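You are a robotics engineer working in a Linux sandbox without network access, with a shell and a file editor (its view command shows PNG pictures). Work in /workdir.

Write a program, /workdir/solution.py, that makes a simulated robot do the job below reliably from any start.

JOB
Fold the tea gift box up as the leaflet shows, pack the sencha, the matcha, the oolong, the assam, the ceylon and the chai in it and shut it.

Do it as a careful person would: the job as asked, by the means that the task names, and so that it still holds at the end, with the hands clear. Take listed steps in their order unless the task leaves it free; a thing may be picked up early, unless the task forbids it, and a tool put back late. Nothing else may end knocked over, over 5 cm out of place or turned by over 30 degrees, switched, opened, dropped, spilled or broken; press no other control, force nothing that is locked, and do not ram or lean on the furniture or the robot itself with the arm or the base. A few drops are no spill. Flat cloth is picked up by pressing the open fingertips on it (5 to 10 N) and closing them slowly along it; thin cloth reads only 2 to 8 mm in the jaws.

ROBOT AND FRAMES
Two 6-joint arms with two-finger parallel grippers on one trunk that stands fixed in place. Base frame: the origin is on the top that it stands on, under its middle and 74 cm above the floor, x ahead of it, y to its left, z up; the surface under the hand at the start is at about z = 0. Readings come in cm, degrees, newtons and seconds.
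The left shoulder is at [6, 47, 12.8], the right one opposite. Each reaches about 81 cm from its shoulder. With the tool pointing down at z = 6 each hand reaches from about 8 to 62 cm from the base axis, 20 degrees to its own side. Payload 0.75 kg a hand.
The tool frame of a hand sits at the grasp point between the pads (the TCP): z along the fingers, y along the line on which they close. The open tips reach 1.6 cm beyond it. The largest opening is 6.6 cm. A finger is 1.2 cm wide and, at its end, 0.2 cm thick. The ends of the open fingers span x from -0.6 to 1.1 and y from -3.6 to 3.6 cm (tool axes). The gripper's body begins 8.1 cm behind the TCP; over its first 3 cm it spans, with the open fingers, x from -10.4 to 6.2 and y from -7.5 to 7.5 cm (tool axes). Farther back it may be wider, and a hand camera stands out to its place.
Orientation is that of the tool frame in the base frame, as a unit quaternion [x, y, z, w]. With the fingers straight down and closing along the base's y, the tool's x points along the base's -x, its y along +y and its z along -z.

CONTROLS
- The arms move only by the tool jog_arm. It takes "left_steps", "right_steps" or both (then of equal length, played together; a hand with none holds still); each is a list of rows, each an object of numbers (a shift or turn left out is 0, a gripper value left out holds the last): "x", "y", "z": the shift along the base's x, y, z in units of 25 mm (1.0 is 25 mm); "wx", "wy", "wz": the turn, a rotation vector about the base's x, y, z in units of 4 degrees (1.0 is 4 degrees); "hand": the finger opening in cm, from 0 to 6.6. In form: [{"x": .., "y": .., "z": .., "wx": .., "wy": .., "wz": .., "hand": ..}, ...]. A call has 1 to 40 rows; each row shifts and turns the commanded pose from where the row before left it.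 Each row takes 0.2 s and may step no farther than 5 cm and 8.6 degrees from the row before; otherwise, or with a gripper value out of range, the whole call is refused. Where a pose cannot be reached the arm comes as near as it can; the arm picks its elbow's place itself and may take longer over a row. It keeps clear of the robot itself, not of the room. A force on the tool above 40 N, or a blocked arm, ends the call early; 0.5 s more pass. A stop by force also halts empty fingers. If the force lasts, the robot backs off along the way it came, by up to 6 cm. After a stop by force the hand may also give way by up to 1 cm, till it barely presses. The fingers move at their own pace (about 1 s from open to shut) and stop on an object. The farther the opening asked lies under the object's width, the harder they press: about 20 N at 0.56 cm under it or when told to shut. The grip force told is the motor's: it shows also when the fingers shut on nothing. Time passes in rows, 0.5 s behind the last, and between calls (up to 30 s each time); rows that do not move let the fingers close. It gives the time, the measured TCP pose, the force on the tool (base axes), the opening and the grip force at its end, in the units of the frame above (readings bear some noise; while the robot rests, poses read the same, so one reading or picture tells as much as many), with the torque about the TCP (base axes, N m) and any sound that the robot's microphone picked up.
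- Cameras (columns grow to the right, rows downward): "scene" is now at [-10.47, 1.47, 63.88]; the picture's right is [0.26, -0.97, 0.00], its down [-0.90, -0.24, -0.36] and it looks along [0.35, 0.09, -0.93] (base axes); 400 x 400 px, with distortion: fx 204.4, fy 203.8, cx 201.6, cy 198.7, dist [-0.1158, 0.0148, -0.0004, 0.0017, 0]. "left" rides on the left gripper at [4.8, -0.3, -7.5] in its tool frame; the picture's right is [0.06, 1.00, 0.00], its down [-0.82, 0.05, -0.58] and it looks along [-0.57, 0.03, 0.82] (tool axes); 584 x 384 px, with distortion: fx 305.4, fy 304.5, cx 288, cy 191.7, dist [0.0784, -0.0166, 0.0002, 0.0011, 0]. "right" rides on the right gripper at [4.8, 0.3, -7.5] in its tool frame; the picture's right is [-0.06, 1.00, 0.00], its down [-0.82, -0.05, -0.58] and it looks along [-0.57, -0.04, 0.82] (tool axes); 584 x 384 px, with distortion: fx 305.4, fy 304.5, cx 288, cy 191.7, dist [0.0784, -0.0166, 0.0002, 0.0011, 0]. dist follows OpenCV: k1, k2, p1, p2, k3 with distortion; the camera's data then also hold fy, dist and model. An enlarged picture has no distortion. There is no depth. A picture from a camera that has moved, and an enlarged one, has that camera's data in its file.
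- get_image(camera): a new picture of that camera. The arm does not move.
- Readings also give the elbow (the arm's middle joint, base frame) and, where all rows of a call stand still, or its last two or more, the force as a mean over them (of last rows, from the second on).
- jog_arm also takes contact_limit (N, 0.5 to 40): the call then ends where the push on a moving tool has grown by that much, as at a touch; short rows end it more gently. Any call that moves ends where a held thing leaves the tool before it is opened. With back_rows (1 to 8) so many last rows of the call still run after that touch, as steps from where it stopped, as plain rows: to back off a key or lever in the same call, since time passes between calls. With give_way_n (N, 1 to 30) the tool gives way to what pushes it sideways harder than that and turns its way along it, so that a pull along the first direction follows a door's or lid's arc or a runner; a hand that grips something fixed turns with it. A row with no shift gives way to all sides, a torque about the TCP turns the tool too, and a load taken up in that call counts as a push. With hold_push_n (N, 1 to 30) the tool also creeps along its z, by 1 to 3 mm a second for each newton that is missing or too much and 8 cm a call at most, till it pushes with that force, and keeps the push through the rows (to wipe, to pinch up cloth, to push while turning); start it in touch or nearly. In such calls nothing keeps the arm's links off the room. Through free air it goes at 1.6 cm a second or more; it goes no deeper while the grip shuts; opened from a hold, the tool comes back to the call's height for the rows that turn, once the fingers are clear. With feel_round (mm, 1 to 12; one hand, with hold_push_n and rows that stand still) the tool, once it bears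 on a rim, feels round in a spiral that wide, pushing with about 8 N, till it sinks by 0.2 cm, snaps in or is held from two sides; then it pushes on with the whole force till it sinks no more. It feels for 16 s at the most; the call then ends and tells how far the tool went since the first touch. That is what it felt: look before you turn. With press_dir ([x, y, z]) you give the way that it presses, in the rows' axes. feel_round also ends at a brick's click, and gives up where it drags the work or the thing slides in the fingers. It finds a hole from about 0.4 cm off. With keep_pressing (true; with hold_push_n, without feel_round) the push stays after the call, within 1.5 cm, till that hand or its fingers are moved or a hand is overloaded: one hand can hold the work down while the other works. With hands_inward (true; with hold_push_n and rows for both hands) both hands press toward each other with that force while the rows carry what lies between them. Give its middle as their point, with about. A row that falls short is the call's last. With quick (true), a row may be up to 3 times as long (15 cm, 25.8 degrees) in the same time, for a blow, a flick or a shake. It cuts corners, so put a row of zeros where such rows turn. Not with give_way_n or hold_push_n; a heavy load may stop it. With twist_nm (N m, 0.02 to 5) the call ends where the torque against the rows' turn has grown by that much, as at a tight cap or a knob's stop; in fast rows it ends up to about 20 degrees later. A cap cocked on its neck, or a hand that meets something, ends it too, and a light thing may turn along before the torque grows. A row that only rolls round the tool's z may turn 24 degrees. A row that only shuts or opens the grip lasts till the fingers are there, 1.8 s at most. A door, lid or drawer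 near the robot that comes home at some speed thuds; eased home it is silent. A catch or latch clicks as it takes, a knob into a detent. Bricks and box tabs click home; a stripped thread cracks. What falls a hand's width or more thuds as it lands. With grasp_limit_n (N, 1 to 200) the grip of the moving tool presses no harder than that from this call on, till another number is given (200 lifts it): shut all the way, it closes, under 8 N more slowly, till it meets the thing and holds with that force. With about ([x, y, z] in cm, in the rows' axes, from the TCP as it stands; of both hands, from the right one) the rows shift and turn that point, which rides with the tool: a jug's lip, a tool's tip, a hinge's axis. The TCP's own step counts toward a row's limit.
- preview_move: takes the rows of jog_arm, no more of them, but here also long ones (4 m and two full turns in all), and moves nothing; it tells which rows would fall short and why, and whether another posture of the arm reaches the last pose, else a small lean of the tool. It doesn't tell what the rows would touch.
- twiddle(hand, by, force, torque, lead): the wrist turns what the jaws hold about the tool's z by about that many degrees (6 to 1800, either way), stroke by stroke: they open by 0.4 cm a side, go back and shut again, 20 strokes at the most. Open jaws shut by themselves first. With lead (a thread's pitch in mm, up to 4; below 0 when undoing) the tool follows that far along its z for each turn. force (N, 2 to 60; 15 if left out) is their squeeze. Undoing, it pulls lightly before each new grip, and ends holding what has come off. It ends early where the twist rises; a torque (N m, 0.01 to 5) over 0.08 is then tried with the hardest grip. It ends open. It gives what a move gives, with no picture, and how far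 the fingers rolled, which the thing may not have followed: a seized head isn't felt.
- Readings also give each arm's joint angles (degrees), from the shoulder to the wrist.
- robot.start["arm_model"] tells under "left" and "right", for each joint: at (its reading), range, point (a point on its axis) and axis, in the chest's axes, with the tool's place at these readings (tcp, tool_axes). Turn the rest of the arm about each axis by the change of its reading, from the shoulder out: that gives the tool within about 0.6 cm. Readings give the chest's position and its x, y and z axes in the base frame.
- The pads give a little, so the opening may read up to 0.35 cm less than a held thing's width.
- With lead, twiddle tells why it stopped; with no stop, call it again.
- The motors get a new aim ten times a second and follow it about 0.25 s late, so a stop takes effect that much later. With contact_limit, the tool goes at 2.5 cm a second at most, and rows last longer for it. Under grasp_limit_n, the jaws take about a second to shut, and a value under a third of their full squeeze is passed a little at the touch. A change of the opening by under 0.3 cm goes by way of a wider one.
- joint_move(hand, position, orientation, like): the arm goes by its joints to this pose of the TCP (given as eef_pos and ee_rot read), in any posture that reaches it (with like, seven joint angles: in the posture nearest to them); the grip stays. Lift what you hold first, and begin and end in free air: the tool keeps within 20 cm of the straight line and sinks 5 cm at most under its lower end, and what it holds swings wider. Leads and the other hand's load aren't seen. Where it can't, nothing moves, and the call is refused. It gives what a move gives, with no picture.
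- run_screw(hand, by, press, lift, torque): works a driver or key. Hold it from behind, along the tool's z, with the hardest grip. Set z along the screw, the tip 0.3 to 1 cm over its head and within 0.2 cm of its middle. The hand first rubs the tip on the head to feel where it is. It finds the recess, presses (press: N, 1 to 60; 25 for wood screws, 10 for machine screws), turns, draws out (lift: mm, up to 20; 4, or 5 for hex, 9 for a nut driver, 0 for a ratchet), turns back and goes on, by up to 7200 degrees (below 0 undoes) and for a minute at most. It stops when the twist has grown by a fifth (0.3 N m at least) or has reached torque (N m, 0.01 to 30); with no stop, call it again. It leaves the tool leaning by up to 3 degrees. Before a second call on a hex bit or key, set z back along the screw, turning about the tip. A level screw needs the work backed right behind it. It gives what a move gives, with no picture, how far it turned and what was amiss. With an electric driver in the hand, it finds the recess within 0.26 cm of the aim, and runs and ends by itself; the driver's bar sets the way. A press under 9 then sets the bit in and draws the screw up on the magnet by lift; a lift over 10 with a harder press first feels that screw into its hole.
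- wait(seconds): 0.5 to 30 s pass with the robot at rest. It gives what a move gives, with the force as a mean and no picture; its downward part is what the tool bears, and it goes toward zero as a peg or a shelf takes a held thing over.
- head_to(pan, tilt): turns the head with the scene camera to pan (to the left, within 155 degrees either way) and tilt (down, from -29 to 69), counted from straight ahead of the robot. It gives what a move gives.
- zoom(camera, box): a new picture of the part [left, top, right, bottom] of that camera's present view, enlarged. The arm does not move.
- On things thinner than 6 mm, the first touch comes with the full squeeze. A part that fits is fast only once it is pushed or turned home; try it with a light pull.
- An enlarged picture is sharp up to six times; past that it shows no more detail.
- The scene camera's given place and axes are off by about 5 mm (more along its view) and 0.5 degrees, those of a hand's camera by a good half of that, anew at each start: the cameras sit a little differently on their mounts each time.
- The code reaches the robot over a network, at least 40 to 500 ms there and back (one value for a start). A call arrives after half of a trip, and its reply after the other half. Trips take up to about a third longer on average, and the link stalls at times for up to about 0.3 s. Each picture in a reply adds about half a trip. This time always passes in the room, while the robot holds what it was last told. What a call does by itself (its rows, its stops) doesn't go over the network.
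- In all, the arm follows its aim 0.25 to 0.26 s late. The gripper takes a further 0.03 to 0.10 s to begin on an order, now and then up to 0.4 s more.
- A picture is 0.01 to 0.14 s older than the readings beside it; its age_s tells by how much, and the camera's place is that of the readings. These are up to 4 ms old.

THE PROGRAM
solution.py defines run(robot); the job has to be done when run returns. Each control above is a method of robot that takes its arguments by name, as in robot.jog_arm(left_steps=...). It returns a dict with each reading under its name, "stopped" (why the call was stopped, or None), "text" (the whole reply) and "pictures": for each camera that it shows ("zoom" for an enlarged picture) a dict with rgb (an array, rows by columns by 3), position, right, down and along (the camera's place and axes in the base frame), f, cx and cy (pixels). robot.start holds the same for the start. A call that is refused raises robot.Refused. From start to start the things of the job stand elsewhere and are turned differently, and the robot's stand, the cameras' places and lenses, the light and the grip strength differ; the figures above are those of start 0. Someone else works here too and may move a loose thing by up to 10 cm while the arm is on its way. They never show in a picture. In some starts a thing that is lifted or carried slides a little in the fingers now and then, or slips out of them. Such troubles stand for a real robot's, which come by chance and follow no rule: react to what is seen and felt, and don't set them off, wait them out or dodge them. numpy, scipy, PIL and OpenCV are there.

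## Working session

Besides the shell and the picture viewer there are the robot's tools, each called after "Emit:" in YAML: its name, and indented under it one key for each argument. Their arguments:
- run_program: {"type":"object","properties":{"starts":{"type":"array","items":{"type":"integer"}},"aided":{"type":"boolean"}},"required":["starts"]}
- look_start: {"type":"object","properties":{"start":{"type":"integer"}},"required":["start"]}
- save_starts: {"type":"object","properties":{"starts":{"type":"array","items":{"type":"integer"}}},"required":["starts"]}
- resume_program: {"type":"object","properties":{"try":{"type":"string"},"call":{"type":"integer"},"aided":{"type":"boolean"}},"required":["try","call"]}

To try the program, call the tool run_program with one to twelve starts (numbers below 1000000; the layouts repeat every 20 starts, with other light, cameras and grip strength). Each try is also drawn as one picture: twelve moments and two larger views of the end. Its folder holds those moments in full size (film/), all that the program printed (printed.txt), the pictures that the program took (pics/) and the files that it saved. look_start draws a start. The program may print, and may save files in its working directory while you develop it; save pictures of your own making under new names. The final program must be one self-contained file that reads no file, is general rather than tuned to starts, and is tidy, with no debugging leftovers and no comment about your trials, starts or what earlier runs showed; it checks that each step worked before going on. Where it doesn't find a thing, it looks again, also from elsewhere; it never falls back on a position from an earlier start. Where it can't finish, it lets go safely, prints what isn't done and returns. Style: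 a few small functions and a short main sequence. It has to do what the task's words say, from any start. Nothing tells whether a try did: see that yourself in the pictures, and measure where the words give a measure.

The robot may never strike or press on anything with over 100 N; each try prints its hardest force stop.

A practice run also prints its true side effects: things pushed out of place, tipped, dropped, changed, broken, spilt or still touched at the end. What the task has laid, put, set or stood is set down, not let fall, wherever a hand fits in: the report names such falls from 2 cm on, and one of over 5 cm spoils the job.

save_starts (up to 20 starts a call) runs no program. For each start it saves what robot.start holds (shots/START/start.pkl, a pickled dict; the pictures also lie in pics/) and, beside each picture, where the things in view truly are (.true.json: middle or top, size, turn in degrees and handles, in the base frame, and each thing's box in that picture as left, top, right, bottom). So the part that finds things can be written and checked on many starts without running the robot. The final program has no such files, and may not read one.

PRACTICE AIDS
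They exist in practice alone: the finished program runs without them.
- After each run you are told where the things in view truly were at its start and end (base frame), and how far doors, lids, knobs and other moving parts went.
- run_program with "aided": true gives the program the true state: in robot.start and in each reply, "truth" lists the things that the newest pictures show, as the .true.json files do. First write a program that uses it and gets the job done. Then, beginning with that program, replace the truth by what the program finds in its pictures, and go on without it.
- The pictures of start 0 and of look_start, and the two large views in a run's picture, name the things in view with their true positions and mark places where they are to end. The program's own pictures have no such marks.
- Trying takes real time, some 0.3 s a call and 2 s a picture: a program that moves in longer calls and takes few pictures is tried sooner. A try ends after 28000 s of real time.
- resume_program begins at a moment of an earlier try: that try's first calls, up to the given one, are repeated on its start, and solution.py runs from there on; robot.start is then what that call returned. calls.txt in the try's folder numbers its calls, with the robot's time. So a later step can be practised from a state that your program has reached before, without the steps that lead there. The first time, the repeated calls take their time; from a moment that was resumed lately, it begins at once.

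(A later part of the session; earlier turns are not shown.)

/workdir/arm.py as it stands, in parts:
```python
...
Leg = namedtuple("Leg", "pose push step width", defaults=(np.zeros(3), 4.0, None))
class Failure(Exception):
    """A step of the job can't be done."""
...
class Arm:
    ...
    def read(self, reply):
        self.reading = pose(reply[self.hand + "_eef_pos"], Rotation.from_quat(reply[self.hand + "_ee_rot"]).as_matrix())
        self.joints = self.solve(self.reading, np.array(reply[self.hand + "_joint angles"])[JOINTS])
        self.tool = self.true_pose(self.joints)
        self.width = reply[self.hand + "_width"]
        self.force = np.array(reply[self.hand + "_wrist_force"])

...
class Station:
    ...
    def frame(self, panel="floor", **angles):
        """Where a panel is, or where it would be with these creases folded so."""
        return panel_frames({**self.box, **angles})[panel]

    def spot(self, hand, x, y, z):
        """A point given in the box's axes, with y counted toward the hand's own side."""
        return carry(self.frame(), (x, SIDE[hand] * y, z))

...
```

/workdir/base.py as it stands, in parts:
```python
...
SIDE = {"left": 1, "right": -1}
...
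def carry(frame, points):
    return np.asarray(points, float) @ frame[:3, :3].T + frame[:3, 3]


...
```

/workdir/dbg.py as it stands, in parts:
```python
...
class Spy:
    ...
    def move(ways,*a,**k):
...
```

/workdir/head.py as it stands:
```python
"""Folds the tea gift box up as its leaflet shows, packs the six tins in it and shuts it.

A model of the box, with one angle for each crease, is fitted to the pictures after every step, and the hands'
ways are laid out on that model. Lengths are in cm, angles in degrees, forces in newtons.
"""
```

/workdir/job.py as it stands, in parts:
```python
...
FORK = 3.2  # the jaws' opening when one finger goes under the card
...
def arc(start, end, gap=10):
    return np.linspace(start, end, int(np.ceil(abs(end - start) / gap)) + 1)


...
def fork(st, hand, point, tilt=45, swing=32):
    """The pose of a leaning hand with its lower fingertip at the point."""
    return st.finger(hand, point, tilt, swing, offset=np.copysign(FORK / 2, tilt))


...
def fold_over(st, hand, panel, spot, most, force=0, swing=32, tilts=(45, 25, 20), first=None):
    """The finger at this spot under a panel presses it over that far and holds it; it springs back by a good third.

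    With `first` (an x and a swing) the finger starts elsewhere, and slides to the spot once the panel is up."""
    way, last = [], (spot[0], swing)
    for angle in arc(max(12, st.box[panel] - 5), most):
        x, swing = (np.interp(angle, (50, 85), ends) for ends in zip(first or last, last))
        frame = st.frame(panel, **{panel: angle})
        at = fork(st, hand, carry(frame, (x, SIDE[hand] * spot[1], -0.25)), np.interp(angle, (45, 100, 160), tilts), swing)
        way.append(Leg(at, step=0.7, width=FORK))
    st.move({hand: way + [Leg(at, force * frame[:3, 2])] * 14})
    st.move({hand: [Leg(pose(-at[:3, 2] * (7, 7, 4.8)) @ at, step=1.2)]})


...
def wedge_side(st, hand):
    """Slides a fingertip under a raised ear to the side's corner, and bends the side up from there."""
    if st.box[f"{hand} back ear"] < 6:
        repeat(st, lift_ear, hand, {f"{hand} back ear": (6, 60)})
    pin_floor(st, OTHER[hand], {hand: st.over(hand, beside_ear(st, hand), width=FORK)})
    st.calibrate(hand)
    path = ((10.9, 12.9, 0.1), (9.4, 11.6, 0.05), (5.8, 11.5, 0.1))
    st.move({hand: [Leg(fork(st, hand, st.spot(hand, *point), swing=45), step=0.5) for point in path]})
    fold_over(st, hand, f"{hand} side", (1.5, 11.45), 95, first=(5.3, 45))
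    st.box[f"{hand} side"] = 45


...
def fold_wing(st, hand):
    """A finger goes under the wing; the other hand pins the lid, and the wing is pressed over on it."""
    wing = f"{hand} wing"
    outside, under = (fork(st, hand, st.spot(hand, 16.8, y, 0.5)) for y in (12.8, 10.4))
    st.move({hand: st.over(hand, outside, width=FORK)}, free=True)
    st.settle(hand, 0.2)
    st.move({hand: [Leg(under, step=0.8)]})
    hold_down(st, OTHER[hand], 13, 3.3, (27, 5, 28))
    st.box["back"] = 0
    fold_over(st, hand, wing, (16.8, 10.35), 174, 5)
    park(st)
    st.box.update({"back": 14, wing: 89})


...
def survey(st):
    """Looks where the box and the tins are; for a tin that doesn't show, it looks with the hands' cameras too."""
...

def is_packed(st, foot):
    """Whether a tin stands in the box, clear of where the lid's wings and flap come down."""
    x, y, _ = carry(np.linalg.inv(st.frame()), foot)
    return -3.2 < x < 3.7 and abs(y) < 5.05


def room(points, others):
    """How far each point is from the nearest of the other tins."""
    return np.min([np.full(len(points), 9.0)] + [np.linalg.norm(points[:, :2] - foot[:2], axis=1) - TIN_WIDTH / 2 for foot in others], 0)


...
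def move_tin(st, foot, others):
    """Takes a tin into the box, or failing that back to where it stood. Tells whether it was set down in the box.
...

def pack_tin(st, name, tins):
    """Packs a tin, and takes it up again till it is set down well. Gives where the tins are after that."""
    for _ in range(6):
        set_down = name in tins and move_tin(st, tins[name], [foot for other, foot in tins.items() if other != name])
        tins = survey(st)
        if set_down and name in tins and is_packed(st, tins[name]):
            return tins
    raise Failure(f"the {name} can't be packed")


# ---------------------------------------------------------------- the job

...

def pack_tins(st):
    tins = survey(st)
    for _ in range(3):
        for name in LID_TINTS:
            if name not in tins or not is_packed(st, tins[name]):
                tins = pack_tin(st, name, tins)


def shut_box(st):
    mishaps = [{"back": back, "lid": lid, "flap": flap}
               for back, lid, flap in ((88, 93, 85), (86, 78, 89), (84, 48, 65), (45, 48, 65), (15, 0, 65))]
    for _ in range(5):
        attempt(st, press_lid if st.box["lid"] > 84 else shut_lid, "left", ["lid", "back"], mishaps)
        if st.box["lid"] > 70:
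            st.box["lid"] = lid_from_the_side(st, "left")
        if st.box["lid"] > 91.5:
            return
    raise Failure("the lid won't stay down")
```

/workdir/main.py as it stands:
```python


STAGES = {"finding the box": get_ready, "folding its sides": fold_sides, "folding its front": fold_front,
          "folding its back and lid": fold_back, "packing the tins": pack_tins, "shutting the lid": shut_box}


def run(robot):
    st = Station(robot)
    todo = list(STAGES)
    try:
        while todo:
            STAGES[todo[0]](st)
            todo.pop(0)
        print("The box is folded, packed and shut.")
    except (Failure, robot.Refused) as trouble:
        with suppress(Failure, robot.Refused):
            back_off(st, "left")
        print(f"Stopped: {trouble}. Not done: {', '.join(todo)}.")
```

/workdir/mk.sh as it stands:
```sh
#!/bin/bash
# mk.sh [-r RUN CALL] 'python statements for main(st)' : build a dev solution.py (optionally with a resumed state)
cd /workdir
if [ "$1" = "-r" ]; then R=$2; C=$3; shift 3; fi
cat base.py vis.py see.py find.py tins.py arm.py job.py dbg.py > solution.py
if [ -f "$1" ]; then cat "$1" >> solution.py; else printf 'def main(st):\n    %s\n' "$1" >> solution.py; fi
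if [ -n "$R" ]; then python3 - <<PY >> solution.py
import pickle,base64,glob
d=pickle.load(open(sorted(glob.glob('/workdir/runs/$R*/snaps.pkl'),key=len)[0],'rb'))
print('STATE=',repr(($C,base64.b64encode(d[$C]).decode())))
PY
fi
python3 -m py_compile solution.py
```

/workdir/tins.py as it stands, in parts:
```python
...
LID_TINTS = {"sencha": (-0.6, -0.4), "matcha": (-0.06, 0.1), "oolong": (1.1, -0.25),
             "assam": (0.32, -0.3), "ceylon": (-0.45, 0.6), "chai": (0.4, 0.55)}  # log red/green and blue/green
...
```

```bash
cd /workdir; mkdir -p old/v076; cp head.py base.py vis.py see.py find.py tins.py arm.py job.py main.py dbg.py old/v076/; python3 - <<'E'
s=open('job.py').read()
s=s.replace('''        way.append(Leg(at, step=0.7, width=FORK))
    st.move({hand: way + [Leg(at, force * frame[:3, 2])] * 14})
''','''        way.append(Leg(at, force * frame[:3, 2], 0.7, FORK))
    st.move({hand: way + way[-1:] * 15})
''')
open('job.py','w').write(s)
E
./mk.sh -r 077_start112 165 'fine(2,(17,-6,1,9)); fold_wing(st,"right")'
```

```text
(no output)
```

Emit:
resume_program:
  try: "077_start112"
  call: 165
  aided: true

```text
start 112: the program ran to its end; ended at 431 s after 31 calls; force stops 0; side effects: none; picture: runs/080_start112/film.png
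truly, at the start (base frame, cm): tea gift box middle [16.9, 8.3, 0.2], turned -96.0 degrees; sencha middle [6.3, 29.7, 1.0], turned -136.0 degrees; tea gift box inside top [17.0, 8.3, 0.3], turned -96.0 degrees; matcha middle [6.0, -10.7, 1.0], turned -81.0 degrees; oolong middle [14.6, 30.6, 1.0], turned -64.0 degrees; assam middle [14.4, -9.8, 1.0], turned -93.0 degrees; ceylon middle [20.7, 26.5, 1.0], turned -86.0 degrees; chai middle [22.0, -12.4, 1.0], turned -82.0 degrees; tea gift box right back ear middle [24.5, -3.0, 0.2], turned to 0.0 degrees (shut 90.0, open 0.0); tea gift box right lid wing middle [33.3, -3.0, 0.2], turned to 0.0 degrees (shut 90.0, open 0.0); tea gift box back wall middle [25.7, 7.3, 0.2], turned to 0.0 degrees (shut 90.0, open 0.0); tea gift box lid middle [34.1, 6.3, 0.2], turned to 0.0 degrees (shut 90.0, open 0.0); orange t-shirt middle [41.0, 52.3, 2.2], its own corners (two of the hem, then the upper outer ends) [[38.7, 57.3, 0.3], [41.6, 51.9, 0.2], [34.8, 49.1, 0.1], [52.5, 56.7, 0.2]], the middle of its top edge [44.5, 47.8, 0.2], 22% lying open; tea gift box right side middle [15.7, -2.1, 0.2], turned to -0.0 degrees (shut 90.0, open 0.0); tea gift box lid flap middle [42.0, 5.4, 0.2], turned to -0.1 degrees (shut 90.0, open 0.0); box leaflet middle [52.8, 4.2, 13.4], turned -96.0 degrees
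truly, at the end (base frame, cm): tea gift box middle [15.1, 9.8, 0.2], turned -90.0 degrees; sencha middle [6.4, 31.2, 1.0], turned -137.0 degrees; tea gift box inside top [15.3, 9.8, 0.3], turned -90.0 degrees; matcha middle [6.0, -10.7, 1.0], turned -81.0 degrees; oolong middle [14.6, 30.6, 1.0], turned -64.0 degrees; assam middle [14.4, -9.8, 1.0], turned -93.0 degrees; ceylon middle [20.7, 26.5, 1.0], turned -86.0 degrees; chai middle [22.0, -12.4, 1.0], turned -82.0 degrees; tea gift box left lid wing middle [32.4, 19.3, 2.6], turned to 0.6 degrees (shut 90.0, open 0.0); tea gift box left side middle [15.1, 18.0, 2.4], turned to 89.0 degrees (shut 90.0, open 0.0); tea gift box left back ear middle [21.3, 15.5, 2.4], turned to 92.6 degrees (shut 90.0, open 0.0); orange t-shirt middle [41.0, 52.3, 2.2], its own corners (two of the hem, then the upper outer ends) [[38.7, 57.3, 0.3], [41.6, 51.9, 0.2], [34.8, 49.1, 0.1], [52.5, 56.7, 0.2]], the middle of its top edge [44.5, 47.8, 0.2], 22% lying open; tea gift box lid middle [32.2, 9.9, 2.5], turned to -0.0 degrees (shut 90.0, open 0.0); tea gift box back wall middle [24.0, 9.9, 0.7], turned to 13.0 degrees (shut 90.0, open 0.0); tea gift box right lid wing middle [32.2, 1.0, 3.7], turned to 42.7 degrees (shut 90.0, open 0.0); tea gift box lid flap middle [38.5, 10.0, 5.7], turned to 67.1 degrees (shut 90.0, open 0.0)
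truly, parts that move: tea gift box right back ear turns from 90 (shut) to 0 (open) degrees: 0 at the start, 0 to 93 on the way, 92.9 at the end; tea gift box right lid wing turns from 90 (shut) to 0 (open) degrees: 0 at the start, 0 to 85.8 on the way, 42.7 at the end; tea gift box back wall turns from 90 (shut) to 0 (open) degrees: 0 at the start, 0 to 13 on the way, 13 at the end; tea gift box lid turns from 90 (shut) to 0 (open) degrees: 0 at the start, 0 to 0.2 on the way, -0 at the end; tea gift box right side turns from 90 (shut) to 0 (open) degrees: -0 at the start, -0 to 88.9 on the way, 88.9 at the end; tea gift box lid flap turns from 90 (shut) to 0 (open) degrees: -0.1 at the start, -0.1 to 67.2 on the way, 67.1 at the end; tea gift box left lid wing turns from 90 (shut) to 0 (open) degrees: 0.4 at the start, 0.4 to 0.6 on the way, 0.6 at the end; tea gift box left side turns from 90 (shut) to 0 (open) degrees: 89 at the start, 89 to 89 on the way, 89 at the end
```

```bash
cd /workdir; cat runs/080_start112/log.txt | sed -E 's/ l [^|]*\|//' | cut -c1-160
```

```text
== fold_wing right #165
#167 404s . r 14.9,-22.3,10.6 e 0.5,0.3,-0.0 F -2,-3,-1 | x=14.8 y=10.5 yaw=-4 LS=89 RBE=93 LBE=93 RS=89 flap=67
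#169 406s . r 16.3,-11.7,1.8 e 0.1,0.1,0.1 F -0,1,5 w3.2 | back=11
#170 407s  r 16.3,-9.5,1.4 e 0.1,-0.1,-0.2 F -3,-6,1 w3.2 | 
#172 409s . r 16.4,-9.5,1.4 e 0.2,-0.1,-0.2 F -3,-4,1 w3.2 | 
#174 411s . r 16.4,-9.5,1.4 e 0.2,-0.0,-0.2 F -2,-3,2 w3.2 | 
#176 412s . r 16.4,-9.5,1.4 e 0.2,-0.0,-0.2 F -2,-4,2 w3.2 | RW=13
#178 414s . r 16.4,-9.4,1.6 e 0.2,-0.1,-0.3 F 0,-2,-8 w3.2 | x=15.0 RW=14
#180 415s . r 16.4,-9.3,1.9 e 0.2,-0.3,-0.8 F 2,-1,-9 w3.3 | RW=20
#182 416s . r 16.6,-8.9,2.3 e 0.5,-0.6,-1.0 F 0,-6,-7 w3.3 | y=10.3 yaw=-3 RW=29
#184 417s . r 16.6,-7.8,3.4 e 0.5,-0.3,-0.2 F -3,-10,-1 w3.2 | RW=54
#186 419s . r 16.6,-6.8,3.6 e 0.5,-0.3,0.0 F -4,-13,3 w3.2 | RW=71
#188 420s . r 16.6,-6.3,2.8 e 0.5,-0.7,-0.6 F -3,-11,2 w3.3 | RW=78
#190 421s . r 16.7,-5.9,2.0 e 0.7,-1.1,-0.9 F -5,-16,4 w3.3 | RW=86
#192 422s . r 17.3,-5.7,0.9 e 1.3,-1.5,-1.3 F -5,-18,4 w3.3 | x=15.2 yaw=-2 RW=78
#194 427s . r 17.7,-5.3,0.8 e 1.7,-1.5,-0.6 F -5,-19,12 w3.4 | x=15.4 y=9.9 yaw=0
#195 428s  r 17.6,-6.6,4.5 e 0.4,-0.8,-1.4 F 5,8,-3 w3.2 | RW=49
#196 431s  r 12.4,-33.7,11.8 e -0.2,-0.3,-0.2 F 4,5,-0 w3.2 | x=15.1 back=13 RW=43
DONE
```

```bash
cd /workdir; sed -i 's/fold_over(st, hand, wing, (16.8, 10.35), 174, 5)/fold_over(st, hand, wing, (16.8, 10.35), 174, 9)/' job.py; ./mk.sh -r 077_start112 165 'fine(2,(17,-6,1,9)); fold_wing(st,"right"); st.look(["right wing","back"]); fine(2,(17,6,1,9)); fold_wing(st,"left"); st.look(["left wing","back"])'
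```

```text
(no output)
```

Emit:
resume_program:
  try: "077_start112"
  call: 165
  aided: true

```text
start 112: the program ran to its end; ended at 463 s after 64 calls; force stops 0; side effects: none; picture: runs/081_start112/film.png
truly, at the start (base frame, cm): tea gift box middle [16.9, 8.3, 0.2], turned -96.0 degrees; sencha middle [6.3, 29.7, 1.0], turned -136.0 degrees; tea gift box inside top [17.0, 8.3, 0.3], turned -96.0 degrees; matcha middle [6.0, -10.7, 1.0], turned -81.0 degrees; oolong middle [14.6, 30.6, 1.0], turned -64.0 degrees; assam middle [14.4, -9.8, 1.0], turned -93.0 degrees; ceylon middle [20.7, 26.5, 1.0], turned -86.0 degrees; chai middle [22.0, -12.4, 1.0], turned -82.0 degrees; tea gift box right back ear middle [24.5, -3.0, 0.2], turned to 0.0 degrees (shut 90.0, open 0.0); tea gift box right lid wing middle [33.3, -3.0, 0.2], turned to 0.0 degrees (shut 90.0, open 0.0); tea gift box back wall middle [25.7, 7.3, 0.2], turned to 0.0 degrees (shut 90.0, open 0.0); tea gift box lid middle [34.1, 6.3, 0.2], turned to 0.0 degrees (shut 90.0, open 0.0); orange t-shirt middle [41.0, 52.3, 2.2], its own corners (two of the hem, then the upper outer ends) [[38.7, 57.3, 0.3], [41.6, 51.9, 0.2], [34.8, 49.1, 0.1], [52.5, 56.7, 0.2]], the middle of its top edge [44.5, 47.8, 0.2], 22% lying open; tea gift box right side middle [15.7, -2.1, 0.2], turned to -0.0 degrees (shut 90.0, open 0.0); tea gift box lid flap middle [42.0, 5.4, 0.2], turned to -0.1 degrees (shut 90.0, open 0.0); box leaflet middle [52.8, 4.2, 13.4], turned -96.0 degrees
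truly, at the end (base frame, cm): tea gift box middle [14.6, 10.1, 0.2], turned -93.0 degrees; sencha middle [6.4, 31.2, 1.0], turned -137.0 degrees; tea gift box inside top [14.7, 10.1, 0.3], turned -93.0 degrees; matcha middle [6.0, -10.7, 1.0], turned -81.0 degrees; oolong middle [14.6, 30.6, 1.0], turned -64.0 degrees; assam middle [14.4, -9.8, 1.0], turned -93.0 degrees; ceylon middle [20.7, 26.5, 1.0], turned -86.0 degrees; chai middle [22.0, -12.4, 1.0], turned -82.0 degrees; tea gift box left lid wing middle [31.8, 16.7, 4.4], turned to 98.5 degrees (shut 90.0, open 0.0); tea gift box left side middle [15.0, 18.3, 2.4], turned to 89.0 degrees (shut 90.0, open 0.0); tea gift box left back ear middle [21.0, 15.5, 2.4], turned to 92.5 degrees (shut 90.0, open 0.0); orange t-shirt middle [41.0, 52.3, 2.2], its own corners (two of the hem, then the upper outer ends) [[38.7, 57.3, 0.3], [41.6, 51.9, 0.2], [34.8, 49.1, 0.1], [52.5, 56.7, 0.2]], the middle of its top edge [44.5, 47.8, 0.2], 22% lying open; tea gift box back wall middle [23.4, 9.7, 0.7], turned to 13.9 degrees (shut 90.0, open 0.0); tea gift box right lid wing middle [31.0, 1.8, 4.4], turned to 97.6 degrees (shut 90.0, open 0.0); tea gift box lid middle [31.6, 9.3, 2.7], turned to -0.0 degrees (shut 90.0, open 0.0); tea gift box lid flap middle [37.8, 9.0, 6.0], turned to 67.1 degrees (shut 90.0, open 0.0)
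truly, parts that move: tea gift box right back ear turns from 90 (shut) to 0 (open) degrees: 0 at the start, 0 to 93 on the way, 92.9 at the end; tea gift box right lid wing turns from 90 (shut) to 0 (open) degrees: 0 at the start, 0 to 172 on the way, 97.6 at the end; tea gift box back wall turns from 90 (shut) to 0 (open) degrees: 0 at the start, 0 to 13.9 on the way, 13.9 at the end; tea gift box lid turns from 90 (shut) to 0 (open) degrees: 0 at the start, 0 to 0.4 on the way, -0 at the end; tea gift box right side turns from 90 (shut) to 0 (open) degrees: -0 at the start, -0 to 89 on the way, 89 at the end; tea gift box lid flap turns from 90 (shut) to 0 (open) degrees: -0.1 at the start, -0.1 to 67.2 on the way, 67.1 at the end; tea gift box left lid wing turns from 90 (shut) to 0 (open) degrees: 0.4 at the start, 0.4 to 172 on the way, 98.5 at the end; tea gift box left side turns from 90 (shut) to 0 (open) degrees: 89 at the start, 89 to 89 on the way, 89 at the end
```

```bash
cd /workdir; cat runs/081_start112/log.txt | awk '/fold_wing left/{f=1} {if(f) sub(/ \| r [^|]*\|/," |"); else sub(/ l [^|]*\|/,""); print}' | cut -c1-160
```

```text
== fold_wing right #165
#167 404s . r 14.9,-22.3,10.6 e 0.5,0.3,-0.0 F -3,-3,-1 | x=14.8 y=10.5 yaw=-4 LS=89 RBE=93 LBE=93 RS=89 flap=67
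#169 406s . r 16.2,-11.8,1.8 e 0.0,0.1,0.1 F -0,1,5 w3.2 | back=11
#170 407s  r 16.4,-9.5,1.5 e 0.2,-0.1,-0.1 F -3,-6,1 w3.2 | 
#172 409s . r 16.4,-9.5,1.5 e 0.2,-0.1,-0.1 F -3,-4,1 w3.2 | 
#174 411s . r 16.4,-9.5,1.5 e 0.2,-0.1,-0.1 F -2,-4,2 w3.2 | 
#176 412s . r 16.4,-9.5,1.4 e 0.2,-0.1,-0.2 F -3,-4,2 w3.2 | x=15.0 RW=11
#178 414s . r 16.7,-9.3,1.7 e 0.5,0.1,-0.1 F 3,-0,-9 w3.3 | y=10.3 yaw=-3 RW=16
#180 415s . r 16.6,-9.0,2.6 e 0.4,0.0,-0.1 F 2,0,-10 w3.3 | RW=32
#182 416s . r 16.5,-8.4,3.1 e 0.4,-0.0,-0.1 F -1,-7,-3 w3.3 | RW=45
#184 418s . r 16.4,-7.4,3.7 e 0.3,0.1,0.1 F -3,-10,-2 w3.3 | RW=64
#186 419s . r 16.2,-6.5,3.5 e 0.2,0.1,0.0 F -1,-11,1 w3.2 | RW=81
#188 420s . r 16.1,-5.8,2.9 e 0.0,-0.2,-0.5 F -3,-13,4 w3.2 | RW=96
#190 421s . r 16.2,-5.6,2.0 e 0.2,-0.7,-0.9 F -4,-16,6 w3.3 | RW=110
#192 422s . r 16.2,-4.8,1.3 e 0.2,-0.6,-0.9 F -4,-13,7 w3.2 | RW=164
#194 427s . r 16.2,-4.7,1.1 e 0.2,-0.8,-0.2 F -10,-22,21 w3.3 | RW=172
#195 429s  r 17.4,-6.5,4.6 e 0.2,-0.6,-1.3 F 2,4,-2 w3.2 | RW=99
#196 431s  r 12.5,-33.8,11.8 e -0.1,-0.3,-0.2 F 2,4,0 w3.2 | x=14.8 back=13
#197 look  | off RW=3 | unseen 
== fold_wing left #197
#199 434s . l 12.6,18.3,10.8 e 0.2,0.2,0.2 F -4,1,-1 | 
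#201 436s . l 16.2,12.0,1.8 e -0.0,0.1,0.1 F 1,-0,3 w3.2 | 
#202 438s  l 16.6,9.5,1.6 e 0.4,0.0,-0.1 F -4,2,3 w3.2 | 
#204 439s . l 16.7,9.4,1.6 e 0.5,-0.0,-0.1 F -4,2,2 w3.2 | 
#206 442s . l 16.7,9.4,1.6 e 0.5,-0.0,-0.1 F -4,1,1 w3.2 | RW=98
#208 443s . l 16.8,9.6,1.4 e 0.6,0.1,-0.2 F -2,2,-2 w3.2 | x=15.1 y=10.5 yaw=-4 LW=13
#210 445s . l 16.8,9.4,2.0 e 0.6,0.0,0.1 F 4,2,-8 w3.3 | LW=24
#212 446s . l 16.5,8.9,2.7 e 0.3,-0.1,0.0 F 2,3,-7 w3.3 | x=14.9 yaw=-3 LW=44
#214 447s . l 16.4,8.2,3.1 e 0.2,-0.2,-0.2 F 2,4,-8 w3.3 | y=10.3 LW=61
#216 448s . l 16.2,7.3,3.3 e 0.1,-0.2,-0.3 F 2,4,-7 w3.3 | LW=84
#218 450s . l 15.9,6.1,3.3 e -0.2,-0.5,-0.2 F 0,4,-3 w3.2 | LW=110
#220 451s . l 15.8,5.2,3.1 e -0.2,-0.4,-0.2 F -6,6,1 w3.2 | LW=124
#222 452s . l 15.8,4.6,2.5 e -0.2,-0.2,-0.3 F -3,5,4 w3.2 | LW=141
#224 453s . l 15.8,4.1,1.7 e -0.2,-0.1,-0.5 F -4,4,4 w3.2 | LW=160
#226 458s . l 15.9,3.9,1.1 e -0.1,0.1,-0.3 F -5,3,12 w3.1 | LW=172
#227 460s  l 17.6,6.2,5.6 e 0.4,0.3,-0.2 F 0,-1,-4 w3.2 | LW=99
#228 463s  l 8.5,24.9,12.1 e 0.0,0.5,0.1 F 5,-1,-0 w3.2 | x=14.6 y=10.1
#229 look  | off  | unseen 
DONE
```

```bash
cd /workdir; python3 - <<'E'
s=open('job.py').read()
s=s.replace('''    With `first` (an x and a swing) the finger starts elsewhere, and slides to the spot once the panel is up."""
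    way, last = [], (spot[0], swing)
    for angle in arc(max(12, st.box[panel] - 5), most):
        x, swing = (np.interp(angle, (50, 85), ends) for ends in zip(first or last, last))
        frame = st.frame(panel, **{panel: angle})
        at = fork(st, hand, carry(frame, (x, SIDE[hand] * spot[1], -0.25)), np.interp(angle, (45, 100, 160), tilts), swing)
''','''    With `first` (a spot and a swing) the finger starts elsewhere, and slides to the spot once the panel is up."""
    way, last = [], (*spot, swing)
    for angle in arc(max(12, st.box[panel] - 5), most):
        x, y, swing = (np.interp(angle, (50, 85), ends) for ends in zip(first or last, last))
        frame = st.frame(panel, **{panel: angle})
        at = fork(st, hand, carry(frame, (x, SIDE[hand] * y, -0.25)), np.interp(angle, (45, 100, 160), tilts), swing)
''')
s=s.replace("first=(5.3, 45))","first=(5.3, 11.45, 45))")
s=s.replace('''    fold_over(st, hand, wing, (16.8, 10.35), 174, 9)
''','''    y = 10.35 if hand == "left" else 10.7  # the right arm reaches far here, and sinks toward the crease as it pushes
    fold_over(st, hand, wing, (16.8, y), 174, 9, first=(16.8, 10.35, 32))
''')
old=s[s.index('def pack_tin(st'):s.index('# ---------------------------------------------------------------- the job')]
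new='''def pack_tin(st, name, tins):
    """Packs a tin, and takes it up again where it isn't set down well. Gives where the tins are after that."""
    for _ in range(5):
        set_down = name in tins and move_tin(st, tins[name], [foot for other, foot in tins.items() if other != name])
        tins = survey(st)
        if set_down and name not in unpacked(st, tins):
            break
    return tins


'''
s=s.replace(old,new)
old=s[s.index('def is_packed'):s.index('def room(')]
new='''def unpacked(st, tins):
    """The tins that aren't seen to stand in the box, clear of where the lid's wings and flap come down."""
    spots = {name: carry(np.linalg.inv(st.frame()), foot) for name, foot in tins.items()}
    packed = [name for name, (x, y, _) in spots.items() if -3.2 < x < 3.7 and abs(y) < 5.05]
    return [name for name in LID_TINTS if name not in packed]


'''
s=s.replace(old,new)
old=s[s.index('def pack_tins'):s.index('def shut_box')]
new='''def pack_tins(st):
    tins = survey(st)
    for name in list(LID_TINTS) * 3:
        if name in unpacked(st, tins):
            tins = pack_tin(st, name, tins)
    if unpacked(st, tins):
        raise Failure(f"the {' and the '.join(unpacked(st, tins))} can't be packed")


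'''
s=s.replace(old,new)
open('job.py','w').write(s)
E
grep -n is_packed *.py; ./mk.sh -r 077_start112 165 'fine(2,(17,-6,1,9)); fold_wing(st,"right"); st.look(["right wing","back"])'
```

```text
solution.py:1297:def is_packed(st, foot):
solution.py:1435:        if set_down and name in tins and is_packed(st, tins[name]):
solution.py:1484:            if name not in tins or not is_packed(st, tins[name]):
```

Emit:
resume_program:
  try: "077_start112"
  call: 165
  aided: true

```text
start 112: the program ran to its end; ended at 432 s after 32 calls; force stops 0; side effects: none; picture: runs/082_start112/film.png
truly, at the start (base frame, cm): tea gift box middle [16.9, 8.3, 0.2], turned -96.0 degrees; sencha middle [6.3, 29.7, 1.0], turned -136.0 degrees; tea gift box inside top [17.0, 8.3, 0.3], turned -96.0 degrees; matcha middle [6.0, -10.7, 1.0], turned -81.0 degrees; oolong middle [14.6, 30.6, 1.0], turned -64.0 degrees; assam middle [14.4, -9.8, 1.0], turned -93.0 degrees; ceylon middle [20.7, 26.5, 1.0], turned -86.0 degrees; chai middle [22.0, -12.4, 1.0], turned -82.0 degrees; tea gift box right back ear middle [24.5, -3.0, 0.2], turned to 0.0 degrees (shut 90.0, open 0.0); tea gift box right lid wing middle [33.3, -3.0, 0.2], turned to 0.0 degrees (shut 90.0, open 0.0); tea gift box back wall middle [25.7, 7.3, 0.2], turned to 0.0 degrees (shut 90.0, open 0.0); tea gift box lid middle [34.1, 6.3, 0.2], turned to 0.0 degrees (shut 90.0, open 0.0); orange t-shirt middle [41.0, 52.3, 2.2], its own corners (two of the hem, then the upper outer ends) [[38.7, 57.3, 0.3], [41.6, 51.9, 0.2], [34.8, 49.1, 0.1], [52.5, 56.7, 0.2]], the middle of its top edge [44.5, 47.8, 0.2], 22% lying open; tea gift box right side middle [15.7, -2.1, 0.2], turned to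 -0.0 degrees (shut 90.0, open 0.0); tea gift box lid flap middle [42.0, 5.4, 0.2], turned to -0.1 degrees (shut 90.0, open 0.0); box leaflet middle [52.8, 4.2, 13.4], turned -96.0 degrees
truly, at the end (base frame, cm): tea gift box middle [14.8, 10.4, 0.2], turned -93.0 degrees; sencha middle [6.4, 31.2, 1.0], turned -137.0 degrees; tea gift box inside top [15.0, 10.4, 0.3], turned -93.0 degrees; matcha middle [6.0, -10.7, 1.0], turned -81.0 degrees; oolong middle [14.6, 30.6, 1.0], turned -64.0 degrees; assam middle [14.4, -9.8, 1.0], turned -93.0 degrees; ceylon middle [20.7, 26.5, 1.0], turned -86.0 degrees; chai middle [22.0, -12.4, 1.0], turned -82.0 degrees; tea gift box left lid wing middle [32.6, 18.8, 2.6], turned to 0.7 degrees (shut 90.0, open 0.0); tea gift box left side middle [15.3, 18.6, 2.4], turned to 89.0 degrees (shut 90.0, open 0.0); tea gift box left back ear middle [21.3, 15.7, 2.4], turned to 92.6 degrees (shut 90.0, open 0.0); orange t-shirt middle [41.0, 52.3, 2.2], its own corners (two of the hem, then the upper outer ends) [[38.7, 57.3, 0.3], [41.6, 51.9, 0.2], [34.8, 49.1, 0.1], [52.5, 56.7, 0.2]], the middle of its top edge [44.5, 47.8, 0.2], 22% lying open; tea gift box back wall middle [23.6, 9.9, 0.7], turned to 13.0 degrees (shut 90.0, open 0.0); tea gift box lid middle [31.8, 9.5, 2.5], turned to 0.0 degrees (shut 90.0, open 0.0); tea gift box right lid wing middle [31.3, 2.1, 4.2], turned to 99.7 degrees (shut 90.0, open 0.0); tea gift box lid flap middle [38.1, 9.1, 5.7], turned to 67.2 degrees (shut 90.0, open 0.0)
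truly, parts that move: tea gift box right back ear turns from 90 (shut) to 0 (open) degrees: 0 at the start, 0 to 93 on the way, 92.9 at the end; tea gift box right lid wing turns from 90 (shut) to 0 (open) degrees: 0 at the start, 0 to 172 on the way, 99.7 at the end; tea gift box back wall turns from 90 (shut) to 0 (open) degrees: 0 at the start, 0 to 13 on the way, 13 at the end; tea gift box lid turns from 90 (shut) to 0 (open) degrees: 0 at the start, 0 to 0.2 on the way, 0 at the end; tea gift box right side turns from 90 (shut) to 0 (open) degrees: -0 at the start, -0 to 88.9 on the way, 88.9 at the end; tea gift box lid flap turns from 90 (shut) to 0 (open) degrees: -0.1 at the start, -0.1 to 67.2 on the way, 67.2 at the end; tea gift box left lid wing turns from 90 (shut) to 0 (open) degrees: 0.4 at the start, 0.4 to 0.7 on the way, 0.7 at the end; tea gift box left side turns from 90 (shut) to 0 (open) degrees: 89 at the start, 89 to 89 on the way, 89 at the end
```

```bash
cd /workdir; cat runs/082_start112/log.txt | awk '/fold_wing left/{f=1} {if(f) sub(/ \| r [^|]*\|/," |"); else sub(/ l [^|]*\|/,""); print}' | cut -c1-160 | tail -16
```

```text
#172 409s . r 16.5,-9.5,1.5 e 0.3,-0.1,-0.1 F -4,-5,0 w3.2 | 
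#174 411s . r 16.5,-9.5,1.5 e 0.3,-0.1,-0.1 F -3,-4,1 w3.2 | 
#176 412s . r 16.5,-9.5,1.4 e 0.3,-0.1,-0.2 F -2,-4,1 w3.2 | x=15.0 RW=11
#178 414s . r 16.7,-9.4,1.7 e 0.5,-0.0,-0.1 F 2,0,-8 w3.3 | y=10.3 yaw=-3 RW=16
#180 415s . r 16.6,-9.0,2.6 e 0.4,0.0,-0.1 F 2,-2,-9 w3.3 | RW=30
#182 416s . r 16.6,-8.3,3.3 e 0.4,0.0,-0.1 F 1,-3,-5 w3.3 | RW=46
#184 418s . r 16.3,-7.5,3.9 e 0.2,0.1,0.0 F -2,-10,-1 w3.3 | yaw=-4 RW=64
#186 419s . r 16.2,-6.4,3.9 e 0.1,0.0,0.0 F -2,-11,2 w3.2 | RW=82
#188 420s . r 15.9,-5.6,3.1 e -0.1,-0.2,-0.5 F -2,-13,2 w3.2 | RW=101
#190 421s . r 16.1,-5.3,2.2 e 0.1,-0.8,-1.0 F -4,-15,3 w3.3 | RW=117
#192 422s . r 16.1,-4.5,1.3 e 0.1,-0.6,-1.1 F -4,-14,6 w3.2 | RW=169
#194 427s . r 16.1,-4.2,1.2 e 0.1,-0.7,-0.2 F -7,-19,20 w3.3 | RW=172
#195 429s  r 17.5,-6.1,4.8 e 0.2,-0.6,-1.1 F 6,10,-2 w3.2 | yaw=-3 RW=100
#196 431s  r 12.4,-33.7,11.7 e -0.2,-0.3,-0.3 F 4,4,-0 w3.2 | x=14.8 back=13
#197 look  | off RW=2 | unseen 
DONE
```

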